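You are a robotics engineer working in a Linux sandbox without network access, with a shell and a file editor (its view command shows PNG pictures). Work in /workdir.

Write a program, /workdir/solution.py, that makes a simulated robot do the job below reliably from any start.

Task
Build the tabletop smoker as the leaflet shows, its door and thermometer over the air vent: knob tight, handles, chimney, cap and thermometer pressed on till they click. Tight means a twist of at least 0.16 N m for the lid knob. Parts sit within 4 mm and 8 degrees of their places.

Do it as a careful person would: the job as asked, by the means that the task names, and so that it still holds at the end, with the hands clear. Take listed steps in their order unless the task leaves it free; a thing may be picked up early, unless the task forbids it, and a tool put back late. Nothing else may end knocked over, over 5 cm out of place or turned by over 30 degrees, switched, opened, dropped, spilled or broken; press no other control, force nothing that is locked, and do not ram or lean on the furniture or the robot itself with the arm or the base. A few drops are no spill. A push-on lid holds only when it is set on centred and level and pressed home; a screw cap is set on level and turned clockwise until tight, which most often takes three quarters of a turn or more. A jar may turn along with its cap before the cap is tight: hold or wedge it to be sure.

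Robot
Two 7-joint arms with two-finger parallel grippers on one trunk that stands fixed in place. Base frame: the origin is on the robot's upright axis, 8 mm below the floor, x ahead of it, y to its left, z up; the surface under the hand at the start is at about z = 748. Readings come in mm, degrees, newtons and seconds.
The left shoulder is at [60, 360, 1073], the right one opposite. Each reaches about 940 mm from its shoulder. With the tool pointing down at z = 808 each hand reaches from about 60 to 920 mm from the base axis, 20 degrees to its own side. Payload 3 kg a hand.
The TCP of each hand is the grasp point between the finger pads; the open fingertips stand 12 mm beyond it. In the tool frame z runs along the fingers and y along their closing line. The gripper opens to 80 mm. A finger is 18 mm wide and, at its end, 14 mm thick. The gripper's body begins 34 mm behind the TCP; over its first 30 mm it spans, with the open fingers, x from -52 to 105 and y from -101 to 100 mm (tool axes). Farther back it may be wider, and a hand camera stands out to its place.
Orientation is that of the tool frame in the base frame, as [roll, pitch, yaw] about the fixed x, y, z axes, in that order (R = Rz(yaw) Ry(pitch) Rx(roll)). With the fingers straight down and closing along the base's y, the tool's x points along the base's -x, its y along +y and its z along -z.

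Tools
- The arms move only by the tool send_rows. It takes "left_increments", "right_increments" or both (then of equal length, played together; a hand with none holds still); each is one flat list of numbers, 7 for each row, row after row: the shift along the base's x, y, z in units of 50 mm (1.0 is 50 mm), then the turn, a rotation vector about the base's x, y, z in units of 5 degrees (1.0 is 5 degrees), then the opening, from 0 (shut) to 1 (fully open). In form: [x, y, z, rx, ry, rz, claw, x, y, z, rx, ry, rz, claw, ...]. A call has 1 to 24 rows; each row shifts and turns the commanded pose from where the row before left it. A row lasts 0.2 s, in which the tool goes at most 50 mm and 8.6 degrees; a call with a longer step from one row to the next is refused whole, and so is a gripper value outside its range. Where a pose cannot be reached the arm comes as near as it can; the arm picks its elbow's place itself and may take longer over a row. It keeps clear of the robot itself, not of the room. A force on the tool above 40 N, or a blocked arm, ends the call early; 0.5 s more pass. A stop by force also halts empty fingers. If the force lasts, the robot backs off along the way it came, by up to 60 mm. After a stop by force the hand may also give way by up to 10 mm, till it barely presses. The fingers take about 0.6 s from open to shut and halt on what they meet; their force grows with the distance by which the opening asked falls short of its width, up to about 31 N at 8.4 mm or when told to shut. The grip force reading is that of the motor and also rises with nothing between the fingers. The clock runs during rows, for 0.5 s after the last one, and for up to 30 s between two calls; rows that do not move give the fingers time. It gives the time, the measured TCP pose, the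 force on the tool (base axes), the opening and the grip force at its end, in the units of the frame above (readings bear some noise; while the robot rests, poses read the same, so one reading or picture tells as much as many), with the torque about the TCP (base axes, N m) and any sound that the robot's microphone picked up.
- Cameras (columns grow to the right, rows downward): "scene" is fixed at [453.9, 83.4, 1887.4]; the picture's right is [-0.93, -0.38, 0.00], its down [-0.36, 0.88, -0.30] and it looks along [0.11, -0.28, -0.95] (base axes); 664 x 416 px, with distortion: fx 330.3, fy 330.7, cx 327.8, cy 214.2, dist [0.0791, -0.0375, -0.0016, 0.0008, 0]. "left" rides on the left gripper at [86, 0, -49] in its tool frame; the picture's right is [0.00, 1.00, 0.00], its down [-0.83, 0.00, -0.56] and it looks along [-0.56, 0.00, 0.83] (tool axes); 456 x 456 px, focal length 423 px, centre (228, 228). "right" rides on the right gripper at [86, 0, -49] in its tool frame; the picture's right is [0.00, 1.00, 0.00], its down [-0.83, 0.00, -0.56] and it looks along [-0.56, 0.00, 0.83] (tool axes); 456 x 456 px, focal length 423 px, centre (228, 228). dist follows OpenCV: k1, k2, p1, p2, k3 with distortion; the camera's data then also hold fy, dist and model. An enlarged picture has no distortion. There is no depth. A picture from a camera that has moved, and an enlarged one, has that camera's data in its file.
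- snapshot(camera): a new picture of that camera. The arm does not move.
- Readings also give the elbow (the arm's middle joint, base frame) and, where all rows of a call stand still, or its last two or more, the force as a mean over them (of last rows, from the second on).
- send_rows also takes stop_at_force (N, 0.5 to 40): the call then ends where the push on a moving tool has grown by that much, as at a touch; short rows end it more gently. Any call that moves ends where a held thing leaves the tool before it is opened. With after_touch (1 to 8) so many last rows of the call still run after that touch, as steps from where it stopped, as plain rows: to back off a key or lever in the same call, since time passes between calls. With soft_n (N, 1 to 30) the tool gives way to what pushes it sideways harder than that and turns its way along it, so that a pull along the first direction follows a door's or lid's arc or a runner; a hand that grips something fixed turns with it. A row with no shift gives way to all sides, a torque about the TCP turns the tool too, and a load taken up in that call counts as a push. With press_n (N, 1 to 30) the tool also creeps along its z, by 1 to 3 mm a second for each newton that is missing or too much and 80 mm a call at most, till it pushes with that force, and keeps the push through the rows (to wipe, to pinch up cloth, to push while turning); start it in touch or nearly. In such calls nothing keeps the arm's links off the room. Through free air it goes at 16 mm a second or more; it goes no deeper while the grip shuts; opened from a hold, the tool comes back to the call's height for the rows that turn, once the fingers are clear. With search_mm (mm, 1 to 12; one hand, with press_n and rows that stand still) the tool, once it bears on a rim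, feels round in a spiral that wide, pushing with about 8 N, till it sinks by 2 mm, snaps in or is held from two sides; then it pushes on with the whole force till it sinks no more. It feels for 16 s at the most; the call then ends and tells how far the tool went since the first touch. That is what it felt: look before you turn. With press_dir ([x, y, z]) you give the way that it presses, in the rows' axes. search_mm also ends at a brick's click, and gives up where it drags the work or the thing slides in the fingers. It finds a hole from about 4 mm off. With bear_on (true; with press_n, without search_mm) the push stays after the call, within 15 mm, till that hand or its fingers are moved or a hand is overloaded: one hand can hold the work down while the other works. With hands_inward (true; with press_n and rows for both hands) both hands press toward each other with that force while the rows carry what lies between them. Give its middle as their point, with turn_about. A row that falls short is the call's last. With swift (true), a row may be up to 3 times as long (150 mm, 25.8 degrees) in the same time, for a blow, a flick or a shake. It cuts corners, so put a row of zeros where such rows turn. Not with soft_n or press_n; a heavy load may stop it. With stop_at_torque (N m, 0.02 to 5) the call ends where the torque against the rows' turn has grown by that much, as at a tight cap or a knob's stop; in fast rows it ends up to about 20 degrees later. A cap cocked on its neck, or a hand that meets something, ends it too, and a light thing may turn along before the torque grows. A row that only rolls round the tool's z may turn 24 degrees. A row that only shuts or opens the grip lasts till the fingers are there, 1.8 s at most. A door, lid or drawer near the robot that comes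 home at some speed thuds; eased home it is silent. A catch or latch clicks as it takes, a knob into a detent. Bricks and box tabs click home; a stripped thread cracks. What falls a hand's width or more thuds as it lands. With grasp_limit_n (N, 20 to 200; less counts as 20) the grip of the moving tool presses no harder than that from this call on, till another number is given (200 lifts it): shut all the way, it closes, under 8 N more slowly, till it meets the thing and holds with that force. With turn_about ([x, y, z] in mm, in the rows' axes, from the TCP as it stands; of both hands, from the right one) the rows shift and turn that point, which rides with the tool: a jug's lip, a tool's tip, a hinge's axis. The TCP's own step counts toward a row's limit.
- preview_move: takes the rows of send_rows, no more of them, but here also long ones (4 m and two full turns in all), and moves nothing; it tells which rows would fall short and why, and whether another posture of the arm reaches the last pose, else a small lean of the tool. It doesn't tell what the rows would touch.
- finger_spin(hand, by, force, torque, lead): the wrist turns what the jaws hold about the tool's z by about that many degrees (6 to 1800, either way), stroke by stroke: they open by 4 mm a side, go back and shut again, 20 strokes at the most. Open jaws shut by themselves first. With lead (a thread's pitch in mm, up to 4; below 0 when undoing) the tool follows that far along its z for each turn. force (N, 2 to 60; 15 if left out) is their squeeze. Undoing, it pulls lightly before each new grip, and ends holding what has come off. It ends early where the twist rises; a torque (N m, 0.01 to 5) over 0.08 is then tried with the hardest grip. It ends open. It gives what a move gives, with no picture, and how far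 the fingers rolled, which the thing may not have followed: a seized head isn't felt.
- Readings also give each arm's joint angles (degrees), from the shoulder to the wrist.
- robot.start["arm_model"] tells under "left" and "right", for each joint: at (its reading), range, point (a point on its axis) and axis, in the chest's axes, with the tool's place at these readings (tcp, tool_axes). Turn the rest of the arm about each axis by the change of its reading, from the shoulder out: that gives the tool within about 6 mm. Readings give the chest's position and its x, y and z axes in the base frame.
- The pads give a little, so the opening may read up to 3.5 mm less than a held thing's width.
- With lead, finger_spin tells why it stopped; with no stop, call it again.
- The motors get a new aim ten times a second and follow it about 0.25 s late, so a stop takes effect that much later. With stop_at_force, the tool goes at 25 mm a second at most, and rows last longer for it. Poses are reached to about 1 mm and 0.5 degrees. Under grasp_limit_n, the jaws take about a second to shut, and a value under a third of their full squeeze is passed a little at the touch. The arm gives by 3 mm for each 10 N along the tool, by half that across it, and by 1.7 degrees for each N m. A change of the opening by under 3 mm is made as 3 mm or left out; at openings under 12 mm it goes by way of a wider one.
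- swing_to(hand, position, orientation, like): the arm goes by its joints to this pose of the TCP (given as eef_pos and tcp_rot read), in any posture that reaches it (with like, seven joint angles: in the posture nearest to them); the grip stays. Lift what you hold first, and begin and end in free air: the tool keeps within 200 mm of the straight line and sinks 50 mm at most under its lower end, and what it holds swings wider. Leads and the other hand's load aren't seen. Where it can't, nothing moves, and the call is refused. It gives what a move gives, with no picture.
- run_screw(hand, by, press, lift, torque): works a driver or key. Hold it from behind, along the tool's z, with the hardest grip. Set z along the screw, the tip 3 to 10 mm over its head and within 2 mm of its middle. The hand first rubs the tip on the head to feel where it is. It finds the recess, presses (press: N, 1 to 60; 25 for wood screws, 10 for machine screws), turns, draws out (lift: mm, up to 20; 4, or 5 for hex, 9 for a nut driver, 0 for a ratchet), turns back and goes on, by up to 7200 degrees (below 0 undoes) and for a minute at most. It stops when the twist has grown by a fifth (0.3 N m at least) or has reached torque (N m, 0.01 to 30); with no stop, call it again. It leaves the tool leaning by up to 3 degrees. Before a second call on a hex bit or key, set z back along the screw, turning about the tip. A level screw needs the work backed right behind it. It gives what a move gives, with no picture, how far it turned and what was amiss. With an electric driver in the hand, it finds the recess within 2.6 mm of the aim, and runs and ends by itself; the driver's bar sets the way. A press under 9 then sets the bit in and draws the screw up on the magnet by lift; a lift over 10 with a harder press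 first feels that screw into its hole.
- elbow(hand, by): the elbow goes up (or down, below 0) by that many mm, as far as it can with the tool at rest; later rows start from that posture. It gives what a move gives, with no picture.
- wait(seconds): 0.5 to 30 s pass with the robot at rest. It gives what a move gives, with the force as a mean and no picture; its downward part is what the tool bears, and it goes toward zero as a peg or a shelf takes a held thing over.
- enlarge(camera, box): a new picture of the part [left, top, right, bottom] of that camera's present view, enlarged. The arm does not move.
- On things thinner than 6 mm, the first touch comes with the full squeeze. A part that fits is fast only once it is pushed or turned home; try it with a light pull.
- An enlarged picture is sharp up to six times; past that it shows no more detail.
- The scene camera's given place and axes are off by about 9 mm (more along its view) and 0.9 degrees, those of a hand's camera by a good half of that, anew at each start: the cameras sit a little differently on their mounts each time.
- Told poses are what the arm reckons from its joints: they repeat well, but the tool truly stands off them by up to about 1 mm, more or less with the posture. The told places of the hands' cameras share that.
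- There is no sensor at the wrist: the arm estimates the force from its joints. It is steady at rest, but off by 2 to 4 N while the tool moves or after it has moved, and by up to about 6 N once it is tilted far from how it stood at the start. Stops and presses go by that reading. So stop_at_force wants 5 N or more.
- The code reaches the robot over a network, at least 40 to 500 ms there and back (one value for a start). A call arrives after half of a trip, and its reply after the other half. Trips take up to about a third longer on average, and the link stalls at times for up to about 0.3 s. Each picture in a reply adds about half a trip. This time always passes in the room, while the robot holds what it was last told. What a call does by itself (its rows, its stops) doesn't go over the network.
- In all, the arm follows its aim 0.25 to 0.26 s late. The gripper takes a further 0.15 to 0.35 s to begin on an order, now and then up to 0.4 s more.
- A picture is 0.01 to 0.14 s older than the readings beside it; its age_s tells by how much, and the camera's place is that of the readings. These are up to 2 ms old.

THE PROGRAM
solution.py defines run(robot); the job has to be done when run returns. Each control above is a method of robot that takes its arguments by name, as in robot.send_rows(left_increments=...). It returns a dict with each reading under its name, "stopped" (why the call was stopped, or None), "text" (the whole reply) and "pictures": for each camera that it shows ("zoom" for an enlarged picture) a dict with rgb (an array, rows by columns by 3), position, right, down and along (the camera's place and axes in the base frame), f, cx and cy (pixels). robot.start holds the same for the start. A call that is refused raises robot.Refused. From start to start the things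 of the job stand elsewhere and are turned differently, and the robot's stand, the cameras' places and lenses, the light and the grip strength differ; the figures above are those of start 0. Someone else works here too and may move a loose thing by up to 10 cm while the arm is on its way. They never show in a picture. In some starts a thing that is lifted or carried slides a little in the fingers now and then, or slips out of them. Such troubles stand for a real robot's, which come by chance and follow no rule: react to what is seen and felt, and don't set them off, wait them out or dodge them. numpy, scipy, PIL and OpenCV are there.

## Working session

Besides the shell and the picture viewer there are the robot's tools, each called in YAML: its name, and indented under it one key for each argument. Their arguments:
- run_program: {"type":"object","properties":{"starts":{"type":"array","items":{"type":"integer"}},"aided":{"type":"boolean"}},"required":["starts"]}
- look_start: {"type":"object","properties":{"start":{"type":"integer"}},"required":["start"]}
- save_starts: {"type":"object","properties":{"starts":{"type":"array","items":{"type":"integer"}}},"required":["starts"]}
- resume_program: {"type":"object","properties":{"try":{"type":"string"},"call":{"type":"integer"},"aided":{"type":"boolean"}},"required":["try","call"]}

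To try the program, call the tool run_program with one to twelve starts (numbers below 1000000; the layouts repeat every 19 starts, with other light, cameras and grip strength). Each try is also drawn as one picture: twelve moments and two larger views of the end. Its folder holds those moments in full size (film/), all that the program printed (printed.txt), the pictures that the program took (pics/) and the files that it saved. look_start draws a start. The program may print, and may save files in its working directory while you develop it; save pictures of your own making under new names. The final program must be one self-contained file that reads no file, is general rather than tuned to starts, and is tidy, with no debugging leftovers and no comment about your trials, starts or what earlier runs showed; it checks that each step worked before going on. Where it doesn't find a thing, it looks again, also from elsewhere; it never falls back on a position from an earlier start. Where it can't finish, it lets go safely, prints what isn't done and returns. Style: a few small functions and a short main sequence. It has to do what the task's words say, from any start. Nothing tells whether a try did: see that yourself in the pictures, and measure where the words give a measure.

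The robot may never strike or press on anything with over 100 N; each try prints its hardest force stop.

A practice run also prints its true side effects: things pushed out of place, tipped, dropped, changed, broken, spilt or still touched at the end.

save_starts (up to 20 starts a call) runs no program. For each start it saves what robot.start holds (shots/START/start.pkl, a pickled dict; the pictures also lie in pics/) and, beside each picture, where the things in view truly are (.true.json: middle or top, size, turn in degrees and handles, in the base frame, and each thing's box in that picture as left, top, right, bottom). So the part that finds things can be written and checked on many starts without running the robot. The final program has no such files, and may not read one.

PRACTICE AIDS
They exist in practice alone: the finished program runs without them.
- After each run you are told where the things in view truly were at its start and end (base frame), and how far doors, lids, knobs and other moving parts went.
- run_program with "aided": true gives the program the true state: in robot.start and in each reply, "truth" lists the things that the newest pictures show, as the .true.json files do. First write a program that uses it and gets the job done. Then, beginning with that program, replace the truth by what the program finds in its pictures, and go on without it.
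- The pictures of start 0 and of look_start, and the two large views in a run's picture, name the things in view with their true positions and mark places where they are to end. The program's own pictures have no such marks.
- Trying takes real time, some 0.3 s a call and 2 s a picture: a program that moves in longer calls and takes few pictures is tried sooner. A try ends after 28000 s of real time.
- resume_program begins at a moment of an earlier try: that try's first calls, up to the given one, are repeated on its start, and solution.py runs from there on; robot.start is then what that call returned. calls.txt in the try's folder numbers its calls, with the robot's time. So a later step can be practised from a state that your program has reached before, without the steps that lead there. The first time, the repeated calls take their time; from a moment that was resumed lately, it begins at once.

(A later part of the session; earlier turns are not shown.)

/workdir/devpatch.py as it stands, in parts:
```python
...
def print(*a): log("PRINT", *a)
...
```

run_program:
  starts: [221,222,223,224,225,226,227]

```text
start 221: the program ran to its end; ended at 1962 s after 906 calls; force stops 0; side effects: none; picture: runs/042_start221/film.png
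truly, at the start (base frame, mm): fire bowl middle [729.0, 30.0, 781.0], turned -72.0 degrees; charcoal basket middle [513.0, 140.0, 752.0], turned -72.0 degrees; hickory chunk middle [482.0, 18.0, 749.0], turned 86.0 degrees; smoker barrel middle [663.0, 276.0, 797.0], turned -72.0 degrees; fire door middle [610.0, -241.0, 775.0], turned -72.0 degrees; water pan middle [693.0, -387.0, 763.0], turned 50.0 degrees; cooking grate middle [472.0, 352.0, 744.0], turned -62.0 degrees; smoker lid middle [813.0, -180.0, 766.0], turned -72.0 degrees; side handle middle [899.0, -339.0, 754.0], turned -62.0 degrees; side handle middle [922.0, -383.0, 754.0], turned -62.0 degrees; lid knob middle [830.0, -456.0, 748.0], turned -178.0 degrees; chimney middle [572.0, -114.0, 771.0], turned -72.0 degrees; chimney cap middle [589.0, -169.0, 755.0], turned -72.0 degrees; lid thermometer middle [555.0, -57.0, 767.0], turned -72.0 degrees; parts stand middle [586.0, -157.0, 754.0], turned -72.0 degrees
truly, at the end (base frame, mm): fire bowl middle [730.0, 29.0, 781.0], turned -73.0 degrees; smoker barrel middle [720.0, 25.0, 885.0], turned -72.0 degrees; fire door middle [633.0, -2.0, 878.0], turned -72.0 degrees; smoker lid middle [725.0, 26.0, 978.0], turned -70.0 degrees; side handle middle [692.0, 134.0, 928.0], turned -73.0 degrees; side handle middle [760.0, -81.0, 928.0], turned -72.0 degrees; lid knob middle [725.0, 26.0, 1017.0], turned -157.0 degrees; chimney middle [768.0, 42.0, 1030.0], turned -130.0 degrees; chimney cap middle [768.0, 42.0, 1064.0], turned -86.0 degrees; lid thermometer middle [682.0, 11.0, 998.0], turned -54.0 degrees; hopper middle [391.0, 542.0, 768.0], turned -72.0 degrees; skin spout middle [535.0, 569.0, 781.0], turned 96.0 degrees; cone screen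 middle [499.0, 683.0, 782.0], turned 81.0 degrees
chunk: the chunk is not where it was expected
The smoker is built.

start 222: the program ran to its end; ended at 1719 s after 917 calls; force stops 0; side effects: none; picture: runs/042_start222/film.png
truly, at the start (base frame, mm): fire bowl middle [682.0, -268.0, 786.0], turned -90.0 degrees; charcoal basket middle [634.0, -89.0, 757.0], turned -81.0 degrees; hickory chunk middle [509.0, -93.0, 754.0], turned -107.0 degrees; smoker barrel middle [865.0, -109.0, 802.0], turned -101.0 degrees; fire door middle [379.0, -416.0, 780.0], turned -121.0 degrees; water pan middle [359.0, -692.0, 768.0], turned -103.0 degrees; cooking grate middle [668.0, 134.0, 749.0], turned -103.0 degrees; smoker lid middle [578.0, -492.0, 771.0], turned -113.0 degrees; side handle middle [548.0, -634.0, 758.0], turned -83.0 degrees; side handle middle [554.0, -684.0, 758.0], turned -83.0 degrees; lid knob middle [570.0, -755.0, 753.0], turned 70.0 degrees; chimney middle [449.0, -303.0, 776.0], turned -121.0 degrees; chimney cap middle [419.0, -352.0, 760.0], turned -121.0 degrees; lid thermometer middle [480.0, -252.0, 772.0], turned -121.0 degrees; parts stand middle [426.0, -342.0, 759.0], turned -121.0 degrees; handle rest middle [551.0, -659.0, 746.0], turned -83.0 degrees
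truly, at the end (base frame, mm): fire bowl middle [683.0, -268.0, 786.0], turned -90.0 degrees; smoker barrel middle [675.0, -269.0, 890.0], turned -91.0 degrees; fire door middle [584.0, -268.0, 882.0], turned 89.0 degrees; cooking grate middle [680.0, -270.0, 949.0], turned -90.0 degrees; smoker lid middle [680.0, -269.0, 983.0], turned -92.0 degrees; side handle middle [682.0, -156.0, 933.0], turned -91.0 degrees; side handle middle [679.0, -382.0, 933.0], turned -90.0 degrees; lid knob middle [680.0, -269.0, 1021.0], turned 129.0 degrees; chimney middle [725.0, -270.0, 1034.0], turned -122.0 degrees; chimney cap middle [725.0, -270.0, 1068.0], turned -107.0 degrees; lid thermometer middle [634.0, -267.0, 1002.0], turned -91.0 degrees
barrel: the barrel is not where it was expected
The smoker is built.

start 223: the program ran to its end; ended at 1565 s after 851 calls; force stops 0; side effects: none; picture: runs/042_start223/film.png
truly, at the start (base frame, mm): fire bowl middle [682.0, -287.0, 785.0], turned -118.0 degrees; charcoal basket middle [688.0, -65.0, 756.0], turned -129.0 degrees; hickory chunk middle [553.0, -140.0, 753.0], turned -91.0 degrees; smoker barrel middle [899.0, -136.0, 801.0], turned -94.0 degrees; fire door middle [406.0, -392.0, 779.0], turned -118.0 degrees; water pan middle [381.0, -555.0, 767.0], turned -104.0 degrees; cooking grate middle [732.0, 122.0, 748.0], turned -108.0 degrees; smoker lid middle [589.0, -493.0, 770.0], turned -113.0 degrees; side handle middle [580.0, -693.0, 758.0], turned -117.0 degrees; side handle middle [557.0, -738.0, 758.0], turned -117.0 degrees; lid knob middle [466.0, -701.0, 752.0], turned 28.0 degrees; chimney middle [470.0, -276.0, 775.0], turned -118.0 degrees; chimney cap middle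 [443.0, -326.0, 759.0], turned -118.0 degrees; lid thermometer middle [498.0, -223.0, 771.0], turned -118.0 degrees; parts stand middle [448.0, -316.0, 758.0], turned -118.0 degrees; handle rest middle [569.0, -716.0, 745.0], turned -117.0 degrees
truly, at the end (base frame, mm): fire bowl middle [683.0, -287.0, 785.0], turned -118.0 degrees; smoker barrel middle [676.0, -283.0, 889.0], turned -120.0 degrees; fire door middle [597.0, -239.0, 881.0], turned -120.0 degrees; smoker lid middle [679.0, -286.0, 982.0], turned -119.0 degrees; side handle middle [738.0, -188.0, 932.0], turned -120.0 degrees; side handle middle [625.0, -384.0, 932.0], turned -120.0 degrees; lid knob middle [679.0, -286.0, 1020.0], turned 74.0 degrees; chimney middle [719.0, -307.0, 1033.0], turned -135.0 degrees; chimney cap middle [719.0, -307.0, 1068.0], turned -116.0 degrees; lid thermometer middle [639.0, -263.0, 1001.0], turned -97.0 degrees
The smoker is built.

start 224: the program ran to its end; ended at 1666 s after 904 calls; force stops 0; side effects: none; picture: runs/042_start224/film.png
truly, at the start (base frame, mm): fire bowl middle [789.0, -62.0, 785.0], turned -113.0 degrees; charcoal basket middle [704.0, 130.0, 756.0], turned -93.0 degrees; hickory chunk middle [597.0, 52.0, 753.0], turned -142.0 degrees; smoker barrel middle [899.0, 168.0, 801.0], turned -113.0 degrees; fire door middle [516.0, -207.0, 779.0], turned -115.0 degrees; water pan middle [491.0, -366.0, 767.0], turned -159.0 degrees; cooking grate middle [821.0, 336.0, 748.0], turned -101.0 degrees; smoker lid middle [716.0, -275.0, 770.0], turned -113.0 degrees; side handle middle [718.0, -437.0, 758.0], turned -112.0 degrees; side handle middle [699.0, -484.0, 758.0], turned -112.0 degrees; lid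 knob middle [534.0, -505.0, 752.0], turned 126.0 degrees; chimney middle [574.0, -87.0, 775.0], turned -115.0 degrees; chimney cap middle [550.0, -139.0, 759.0], turned -115.0 degrees; lid thermometer middle [600.0, -33.0, 771.0], turned -115.0 degrees; parts stand middle [555.0, -128.0, 758.0], turned -115.0 degrees; handle rest middle [709.0, -461.0, 745.0], turned -112.0 degrees
truly, at the end (base frame, mm): fire bowl middle [789.0, -62.0, 785.0], turned -113.0 degrees; smoker barrel middle [780.0, -57.0, 889.0], turned -113.0 degrees; fire door middle [696.0, -21.0, 881.0], turned -113.0 degrees; water pan middle [785.0, -59.0, 894.0], turned 179.0 degrees; cooking grate middle [785.0, -59.0, 948.0], turned -113.0 degrees; smoker lid middle [784.0, -58.0, 982.0], turned -112.0 degrees; side handle middle [830.0, 45.0, 932.0], turned -114.0 degrees; side handle middle [741.0, -163.0, 932.0], turned -113.0 degrees; lid knob middle [784.0, -58.0, 1020.0], turned 135.0 degrees; chimney middle [826.0, -75.0, 1033.0], turned -172.0 degrees; chimney cap middle [826.0, -75.0, 1068.0], turned -156.0 degrees; lid thermometer middle [741.0, -41.0, 1001.0], turned -98.0 degrees
The smoker is built.

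start 225: the program ran to its end; ended at 1717 s after 848 calls; force stops 0; side effects: none; picture: runs/042_start225/film.png
truly, at the start (base frame, mm): fire bowl middle [738.0, 48.0, 780.0], turned -81.0 degrees; charcoal basket middle [569.0, 216.0, 751.0], turned -66.0 degrees; hickory chunk middle [487.0, 135.0, 748.0], turned 52.0 degrees; smoker barrel middle [840.0, 236.0, 796.0], turned -59.0 degrees; fire door middle [579.0, -201.0, 774.0], turned -81.0 degrees; water pan middle [643.0, -409.0, 762.0], turned 64.0 degrees; cooking grate middle [535.0, 406.0, 743.0], turned -71.0 degrees; smoker lid middle [789.0, -172.0, 765.0], turned -81.0 degrees; side handle middle [829.0, -350.0, 753.0], turned -56.0 degrees; side handle middle [857.0, -392.0, 753.0], turned -56.0 degrees; lid knob middle [900.0, -300.0, 747.0], turned -120.0 degrees; chimney middle [561.0, -70.0, 770.0], turned -81.0 degrees; chimney cap middle [569.0, -127.0, 754.0], turned -81.0 degrees; lid thermometer middle [553.0, -10.0, 766.0], turned -81.0 degrees; parts stand middle [567.0, -115.0, 753.0], turned -81.0 degrees; skin spout middle [630.0, 611.0, 780.0], turned 87.0 degrees
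truly, at the end (base frame, mm): fire bowl middle [737.0, 48.0, 780.0], turned -81.0 degrees; smoker barrel middle [728.0, 47.0, 884.0], turned -82.0 degrees; fire door middle [638.0, 33.0, 876.0], turned -81.0 degrees; smoker lid middle [734.0, 46.0, 977.0], turned -81.0 degrees; side handle middle [717.0, 159.0, 927.0], turned -82.0 degrees; side handle middle [750.0, -64.0, 927.0], turned -80.0 degrees; lid knob middle [734.0, 46.0, 1016.0], turned -51.0 degrees; chimney middle [778.0, 54.0, 1029.0], turned -126.0 degrees; chimney cap middle [778.0, 54.0, 1063.0], turned -83.0 degrees; lid thermometer middle [688.0, 39.0, 997.0], turned -65.0 degrees; hopper middle [485.0, 606.0, 767.0], turned -81.0 degrees
The smoker is built.

start 226: the program ran to its end; ended at 1728 s after 921 calls; force stops 0; side effects: none; picture: runs/042_start226/film.png
truly, at the start (base frame, mm): fire bowl middle [766.0, 57.0, 783.0], turned -71.0 degrees; charcoal basket middle [519.0, 151.0, 754.0], turned -76.0 degrees; smoker barrel middle [678.0, 277.0, 799.0], turned -76.0 degrees; fire door middle [613.0, -208.0, 777.0], turned -80.0 degrees; water pan middle [667.0, -487.0, 765.0], turned -68.0 degrees; cooking grate middle [493.0, 366.0, 746.0], turned -66.0 degrees; smoker lid middle [749.0, -195.0, 768.0], turned -48.0 degrees; side handle middle [918.0, -347.0, 756.0], turned -90.0 degrees; side handle middle [917.0, -397.0, 756.0], turned -90.0 degrees; lid knob middle [840.0, -461.0, 750.0], turned -37.0 degrees; chimney middle [592.0, -77.0, 773.0], turned -80.0 degrees; chimney cap middle [601.0, -133.0, 757.0], turned -80.0 degrees; lid thermometer middle [582.0, -17.0, 769.0], turned -80.0 degrees; parts stand middle [599.0, -121.0, 756.0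], turned -80.0 degrees; skin spout middle [570.0, 578.0, 783.0], turned 92.0 degrees; hopper middle [425.0, 561.0, 770.0], turned -76.0 degrees
truly, at the end (base frame, mm): fire bowl middle [766.0, 57.0, 783.0], turned -71.0 degrees; smoker barrel middle [757.0, 54.0, 887.0], turned -70.0 degrees; fire door middle [672.0, 24.0, 879.0], turned -70.0 degrees; smoker lid middle [763.0, 56.0, 980.0], turned -71.0 degrees; side handle middle [724.0, 162.0, 930.0], turned -70.0 degrees; side handle middle [801.0, -50.0, 930.0], turned -70.0 degrees; lid knob middle [763.0, 56.0, 1018.0], turned -34.0 degrees; chimney middle [806.0, 71.0, 1031.0], turned -86.0 degrees; chimney cap middle [806.0, 71.0, 1066.0], turned -72.0 degrees; lid thermometer middle [720.0, 41.0, 999.0], turned -123.0 degrees; hopper middle [425.0, 561.0, 770.0], turned -76.0 degrees
barrel: the left hand was stopped: stopped in row 5 (left hand): the held thing left the tool; the commanded pose is now the measured one
The smoker is built.

start 227: the program ran to its end; ended at 1913 s after 822 calls; force stops 0; side effects: none; picture: runs/042_start227/film.png
truly, at the start (base frame, mm): fire bowl middle [741.0, 10.0, 781.0], turned -76.0 degrees; charcoal basket middle [556.0, 118.0, 752.0], turned -57.0 degrees; hickory chunk middle [538.0, 26.0, 749.0], turned -76.0 degrees; smoker barrel middle [782.0, 305.0, 797.0], turned -63.0 degrees; fire door middle [606.0, -253.0, 775.0], turned -76.0 degrees; water pan middle [706.0, -467.0, 763.0], turned 97.0 degrees; cooking grate middle [504.0, 348.0, 744.0], turned -66.0 degrees; smoker lid middle [803.0, -218.0, 766.0], turned -64.0 degrees; side handle middle [923.0, -372.0, 754.0], turned -94.0 degrees; side handle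 middle [920.0, -422.0, 754.0], turned -94.0 degrees; lid knob middle [859.0, -314.0, 748.0], turned -84.0 degrees; chimney middle [575.0, -124.0, 771.0], turned -76.0 degrees; chimney cap middle [589.0, -179.0, 755.0], turned -76.0 degrees; lid thermometer middle [561.0, -65.0, 767.0], turned -76.0 degrees; skin spout middle [579.0, 561.0, 781.0], turned 93.0 degrees
truly, at the end (base frame, mm): fire bowl middle [741.0, 10.0, 781.0], turned -76.0 degrees; smoker barrel middle [733.0, 8.0, 885.0], turned -76.0 degrees; fire door middle [645.0, -14.0, 877.0], turned -76.0 degrees; smoker lid middle [737.0, 9.0, 978.0], turned -75.0 degrees; side handle middle [711.0, 119.0, 928.0], turned -76.0 degrees; side handle middle [767.0, -100.0, 928.0], turned -76.0 degrees; lid knob middle [737.0, 9.0, 1016.0], turned -40.0 degrees; chimney middle [781.0, 20.0, 1029.0], turned -120.0 degrees; chimney cap middle [781.0, 20.0, 1063.0], turned -95.0 degrees; lid thermometer middle [693.0, -2.0, 997.0], turned -61.0 degrees; hopper middle [435.0, 542.0, 768.0], turned -76.0 degrees
The smoker is built.
```

```bash
cd /workdir && md5sum solution.py
```

```text
e14ce77b9f445b8eb3098ef283702f6f  solution.py
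```

run_program:
  starts: [228,229,230,231,232]

```text
start 228: the program ran to its end; ended at 1622 s after 858 calls; force stops 0; side effects: none; picture: runs/043_start228/film.png
truly, at the start (base frame, mm): fire bowl middle [650.0, -298.0, 786.0], turned -119.0 degrees; charcoal basket middle [643.0, -78.0, 757.0], turned -129.0 degrees; hickory chunk middle [516.0, -114.0, 754.0], turned -111.0 degrees; smoker barrel middle [901.0, -166.0, 802.0], turned -144.0 degrees; fire door middle [372.0, -399.0, 780.0], turned -119.0 degrees; water pan middle [337.0, -559.0, 768.0], turned -125.0 degrees; cooking grate middle [705.0, 111.0, 749.0], turned -109.0 degrees; smoker lid middle [553.0, -492.0, 771.0], turned -100.0 degrees; side handle middle [552.0, -691.0, 759.0], turned -99.0 degrees; side handle middle [544.0, -741.0, 759.0], turned -99.0 degrees; lid knob middle [402.0, -750.0, 753.0], turned 135.0 degrees; chimney middle [437.0, -284.0, 776.0], turned -119.0 degrees; chimney cap middle [410.0, -334.0, 760.0], turned -119.0 degrees; lid thermometer middle [467.0, -231.0, 772.0], turned -119.0 degrees; parts stand middle [415.0, -323.0, 759.0], turned -119.0 degrees
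truly, at the end (base frame, mm): fire bowl middle [650.0, -297.0, 786.0], turned -119.0 degrees; smoker barrel middle [644.0, -291.0, 890.0], turned -119.0 degrees; fire door middle [565.0, -246.0, 882.0], turned 61.0 degrees; cooking grate middle [649.0, -292.0, 949.0], turned -118.0 degrees; smoker lid middle [649.0, -293.0, 983.0], turned -118.0 degrees; side handle middle [704.0, -196.0, 933.0], turned -119.0 degrees; side handle middle [593.0, -393.0, 933.0], turned -120.0 degrees; lid knob middle [649.0, -293.0, 1022.0], turned -178.0 degrees; chimney middle [688.0, -314.0, 1035.0], turned -133.0 degrees; chimney cap middle [688.0, -314.0, 1069.0], turned -119.0 degrees; lid thermometer middle [608.0, -271.0, 1003.0], turned -88.0 degrees
The smoker is built.

start 229: the program ran to its end; ended at 2081 s after 959 calls; force stops 0; side effects: none; picture: runs/043_start229/film.png
truly, at the start (base frame, mm): fire bowl middle [725.0, 56.0, 787.0], turned -79.0 degrees; charcoal basket middle [524.0, 192.0, 758.0], turned -79.0 degrees; hickory chunk middle [523.0, 85.0, 755.0], turned -79.0 degrees; smoker barrel middle [689.0, 309.0, 803.0], turned -79.0 degrees; fire door middle [574.0, -198.0, 781.0], turned -79.0 degrees; water pan middle [648.0, -340.0, 769.0], turned -79.0 degrees; cooking grate middle [534.0, 417.0, 750.0], turned -55.0 degrees; smoker lid middle [783.0, -162.0, 772.0], turned -79.0 degrees; side handle middle [896.0, -315.0, 759.0], turned -104.0 degrees; side handle middle [884.0, -364.0, 759.0], turned -104.0 degrees; lid knob middle [831.0, -423.0, 754.0], turned 33.0 degrees; chimney middle [552.0, -68.0, 777.0], turned -79.0 degrees; chimney cap middle [562.0, -124.0, 761.0], turned -79.0 degrees; lid thermometer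 middle [541.0, -8.0, 773.0], turned -79.0 degrees; parts stand middle [560.0, -112.0, 760.0], turned -79.0 degrees; hopper middle [452.0, 605.0, 774.0], turned -79.0 degrees
truly, at the end (base frame, mm): fire bowl middle [726.0, 56.0, 787.0], turned -80.0 degrees; smoker barrel middle [718.0, 54.0, 891.0], turned -79.0 degrees; fire door middle [628.0, 37.0, 883.0], turned -79.0 degrees; smoker lid middle [723.0, 56.0, 984.0], turned -80.0 degrees; side handle middle [702.0, 167.0, 934.0], turned -81.0 degrees; side handle middle [744.0, -56.0, 934.0], turned -78.0 degrees; lid knob middle [723.0, 56.0, 1022.0], turned 64.0 degrees; chimney middle [767.0, 64.0, 1035.0], turned -96.0 degrees; chimney cap middle [767.0, 64.0, 1069.0], turned -8.0 degrees; lid thermometer middle [678.0, 48.0, 1003.0], turned -65.0 degrees; hopper middle [452.0, 605.0, 774.0], turned -79.0 degrees
lid: the lid does not sit right
The smoker is built.

start 230: the program ran to its end; ended at 2070 s after 1000 calls; force stops 0; side effects: none; picture: runs/043_start230/film.png
truly, at the start (base frame, mm): fire bowl middle [739.0, 35.0, 783.0], turned -62.0 degrees; charcoal basket middle [519.0, 130.0, 755.0], turned -83.0 degrees; hickory chunk middle [487.0, -3.0, 752.0], turned -160.0 degrees; smoker barrel middle [679.0, 260.0, 800.0], turned -78.0 degrees; fire door middle [577.0, -250.0, 778.0], turned -78.0 degrees; water pan middle [661.0, -397.0, 766.0], turned -77.0 degrees; cooking grate middle [497.0, 354.0, 747.0], turned -68.0 degrees; smoker lid middle [792.0, -196.0, 769.0], turned -53.0 degrees; side handle middle [898.0, -354.0, 756.0], turned -106.0 degrees; side handle middle [885.0, -402.0, 756.0], turned -106.0 degrees; lid knob middle [949.0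, -452.0, 751.0], turned 66.0 degrees; chimney middle [551.0, -120.0, 774.0], turned -78.0 degrees; chimney cap middle [563.0, -176.0, 758.0], turned -78.0 degrees; lid thermometer middle [539.0, -61.0, 770.0], turned -78.0 degrees; parts stand middle [560.0, -164.0, 757.0], turned -78.0 degrees
truly, at the end (base frame, mm): fire bowl middle [739.0, 35.0, 783.0], turned -62.0 degrees; smoker barrel middle [732.0, 31.0, 888.0], turned -61.0 degrees; fire door middle [652.0, -14.0, 880.0], turned -61.0 degrees; smoker lid middle [736.0, 34.0, 981.0], turned -61.0 degrees; side handle middle [682.0, 132.0, 930.0], turned -63.0 degrees; side handle middle [791.0, -66.0, 930.0], turned -61.0 degrees; lid knob middle [997.0, -446.0, 751.0], turned 136.0 degrees; chimney middle [551.0, -120.0, 774.0], turned -78.0 degrees; chimney cap middle [563.0, -176.0, 758.0], turned -78.0 degrees; lid thermometer middle [539.0, -61.0, 770.0], turned -78.0 degrees; hopper middle [434.0, 550.0, 771.0], turned -78.0 degrees
knob: the knob is not where it was expected
knob: no hand can take the knob where it is
knob: no hand can take the knob where it is
knob: no hand can take the knob where it is
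knob: no hand can take the knob where it is
knob: no hand can take the knob where it is
knob: no hand can take the knob where it is
knob: no hand can take the knob where it is
knob: no hand can take the knob where it is
Stopped: the knob could not be fitted. Not done: knob, chimney, cap, thermometer.

start 231: the program ran to its end; ended at 1892 s after 818 calls; force stops 0; side effects: none; picture: runs/043_start231/film.png
truly, at the start (base frame, mm): fire bowl middle [736.0, 58.0, 795.0], turned -70.0 degrees; charcoal basket middle [540.0, 161.0, 766.0], turned -62.0 degrees; hickory chunk middle [523.0, 15.0, 763.0], turned -78.0 degrees; smoker barrel middle [729.0, 331.0, 811.0], turned -50.0 degrees; fire door middle [636.0, -243.0, 789.0], turned -70.0 degrees; water pan middle [735.0, -443.0, 777.0], turned -51.0 degrees; cooking grate middle [467.0, 372.0, 758.0], turned -60.0 degrees; smoker lid middle [808.0, -158.0, 780.0], turned -59.0 degrees; side handle middle [904.0, -327.0, 767.0], turned -55.0 degrees; side handle middle [933.0, -367.0, 767.0], turned -55.0 degrees; lid knob middle [680.0, -320.0, 762.0], turned -39.0 degrees; chimney middle [593.0, -117.0, 785.0], turned -70.0 degrees; chimney cap middle [612.0, -171.0, 769.0], turned -70.0 degrees; lid thermometer middle [573.0, -60.0, 781.0], turned -70.0 degrees; parts stand middle [608.0, -160.0, 768.0], turned -70.0 degrees; handle rest middle [918.0, -347.0, 755.0], turned -55.0 degrees
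truly, at the end (base frame, mm): fire bowl middle [736.0, 58.0, 795.0], turned -71.0 degrees; smoker barrel middle [728.0, 54.0, 899.0], turned -70.0 degrees; fire door middle [642.0, 22.0, 891.0], turned -70.0 degrees; smoker lid middle [732.0, 55.0, 992.0], turned -68.0 degrees; side handle middle [695.0, 162.0, 942.0], turned -71.0 degrees; side handle middle [771.0, -51.0, 942.0], turned -69.0 degrees; lid knob middle [732.0, 55.0, 1030.0], turned -32.0 degrees; chimney middle [774.0, 72.0, 1043.0], turned -23.0 degrees; chimney cap middle [774.0, 72.0, 1077.0], turned -21.0 degrees; lid thermometer middle [690.0, 38.0, 1011.0], turned -59.0 degrees; hopper middle [380.0, 558.0, 782.0], turned -70.0 degrees; skin spout middle [522.0, 591.0, 795.0], turned 98.0 degrees; cone screen middle [482.0, 704.0, 796.0], turned 83.0 degrees
The smoker is built.

start 232: the program ran to its end; ended at 1845 s after 958 calls; force stops 0; side effects: none; picture: runs/043_start232/film.png
truly, at the start (base frame, mm): fire bowl middle [753.0, 32.0, 786.0], turned -81.0 degrees; charcoal basket middle [554.0, 167.0, 758.0], turned -87.0 degrees; hickory chunk middle [517.0, 25.0, 755.0], turned 19.0 degrees; smoker barrel middle [724.0, 285.0, 803.0], turned -81.0 degrees; fire door middle [597.0, -219.0, 781.0], turned -81.0 degrees; water pan middle [764.0, -495.0, 769.0], turned 131.0 degrees; cooking grate middle [545.0, 388.0, 750.0], turned -71.0 degrees; smoker lid middle [806.0, -188.0, 772.0], turned -81.0 degrees; side handle middle [870.0, -324.0, 759.0], turned -68.0 degrees; side handle middle [888.0, -371.0, 759.0], turned -68.0 degrees; chimney middle [577.0, -88.0, 777.0], turned -81.0 degrees; chimney cap middle [586.0, -144.0, 761.0], turned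 -81.0 degrees; lid thermometer middle [568.0, -28.0, 773.0], turned -81.0 degrees; parts stand middle [584.0, -132.0, 760.0], turned -81.0 degrees
truly, at the end (base frame, mm): fire bowl middle [754.0, 32.0, 786.0], turned -81.0 degrees; smoker barrel middle [744.0, 31.0, 891.0], turned -81.0 degrees; fire door middle [655.0, 16.0, 883.0], turned -81.0 degrees; smoker lid middle [750.0, 32.0, 984.0], turned -78.0 degrees; side handle middle [732.0, 143.0, 933.0], turned -80.0 degrees; side handle middle [768.0, -80.0, 933.0], turned -81.0 degrees; lid knob middle [750.0, 32.0, 1022.0], turned -95.0 degrees; chimney middle [794.0, 41.0, 1035.0], turned -108.0 degrees; chimney cap middle [794.0, 41.0, 1069.0], turned -81.0 degrees; lid thermometer middle [705.0, 22.0, 1003.0], turned -64.0 degrees; hopper middle [493.0, 587.0, 774.0], turned -81.0 degrees
lid: the lid is not where it was expected
The smoker is built.
```

```bash
cd /workdir && md5sum solution.py final_042.py && wc -l solution.py && python3 -c "import ast;ast.parse(open('solution.py').read());print('ok')" && grep -n "open(\|truth\|\.pkl\|imwrite\|np.save\|np.load" solution.py; ls runs | tail -15
```

```text
e14ce77b9f445b8eb3098ef283702f6f  solution.py
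e14ce77b9f445b8eb3098ef283702f6f  final_042.py
1712 solution.py
ok
041_start217
041_start218
041_start219
042_start221
042_start222
042_start223
042_start224
042_start225
042_start226
042_start227
043_start228
043_start229
043_start230
043_start231
043_start232
```

View /workdir/runs/043_start232/film.png

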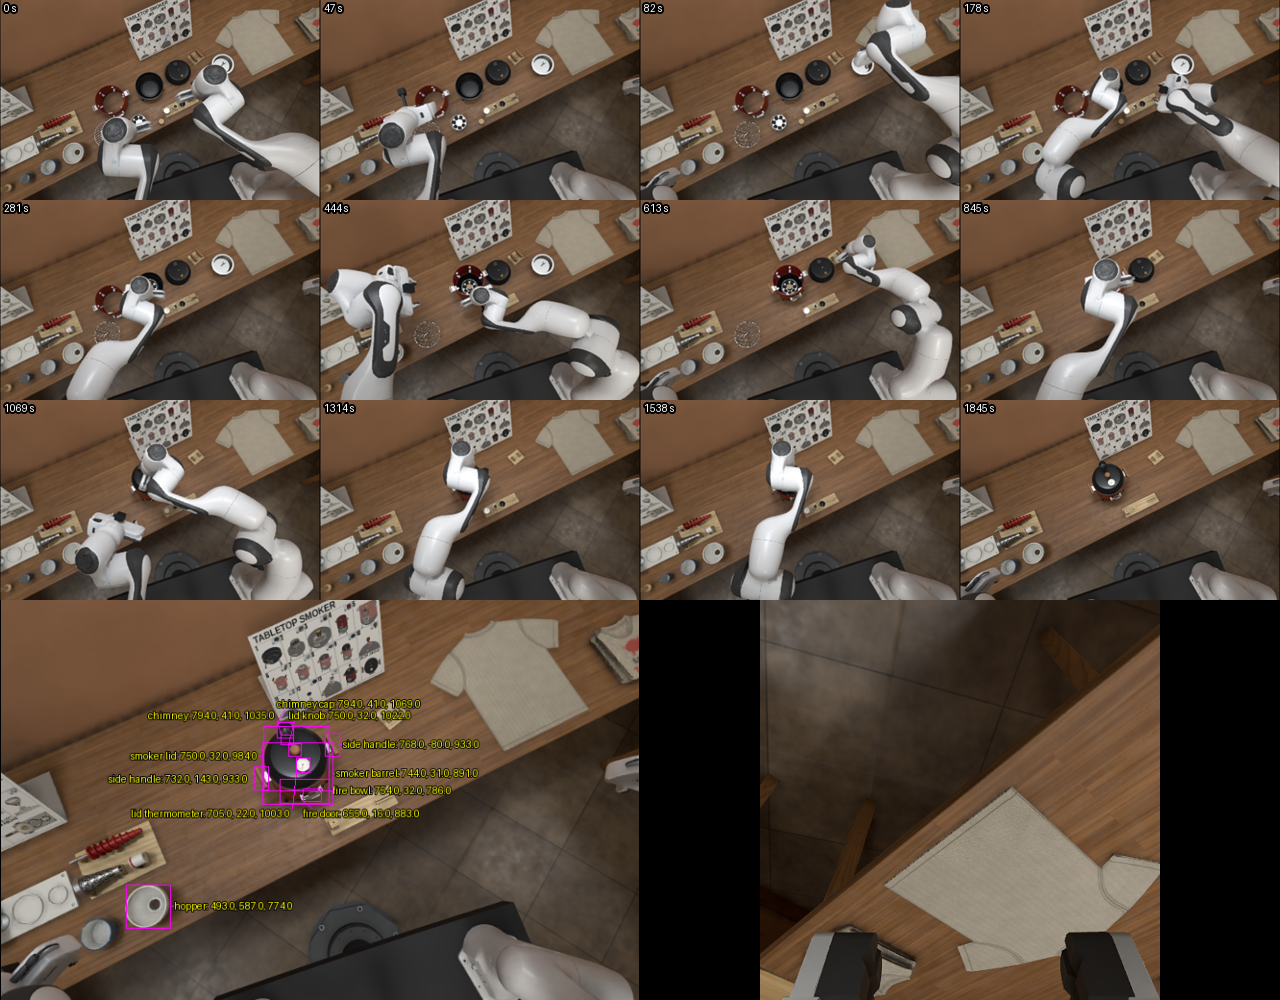

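```bash
cd /workdir && for d in runs/042_* runs/043_*; do echo "== $d"; ls $d | tr '\n' ' '; echo; tail -5 $d/printed.txt; done
```

```text
== runs/042_start221
calls.txt film film.png pics printed.txt solution.py 
chunk: the chunk is not where it was expected
The smoker is built.
== runs/042_start222
calls.txt film film.png pics printed.txt solution.py 
barrel: the barrel is not where it was expected
The smoker is built.
== runs/042_start223
calls.txt film film.png pics printed.txt solution.py 
The smoker is built.
== runs/042_start224
calls.txt film film.png pics printed.txt solution.py 
The smoker is built.
== runs/042_start225
calls.txt film film.png pics printed.txt solution.py 
The smoker is built.
== runs/042_start226
calls.txt film film.png pics printed.txt solution.py 
barrel: the left hand was stopped: stopped in row 5 (left hand): the held thing left the tool; the commanded pose is now the measured one
The smoker is built.
== runs/042_start227
calls.txt film film.png pics printed.txt solution.py 
The smoker is built.
== runs/043_start228
calls.txt film film.png pics printed.txt solution.py 
The smoker is built.
== runs/043_start229
calls.txt film film.png pics printed.txt solution.py 
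lid: the lid does not sit right
The smoker is built.
== runs/043_start230
calls.txt film film.png pics printed.txt solution.py 
knob: no hand can take the knob where it is
knob: no hand can take the knob where it is
knob: no hand can take the knob where it is
knob: no hand can take the knob where it is
Stopped: the knob could not be fitted. Not done: knob, chimney, cap, thermometer.
== runs/043_start231
calls.txt film film.png pics printed.txt solution.py 
The smoker is built.
== runs/043_start232
calls.txt film film.png pics printed.txt solution.py 
lid: the lid is not where it was expected
The smoker is built.
```

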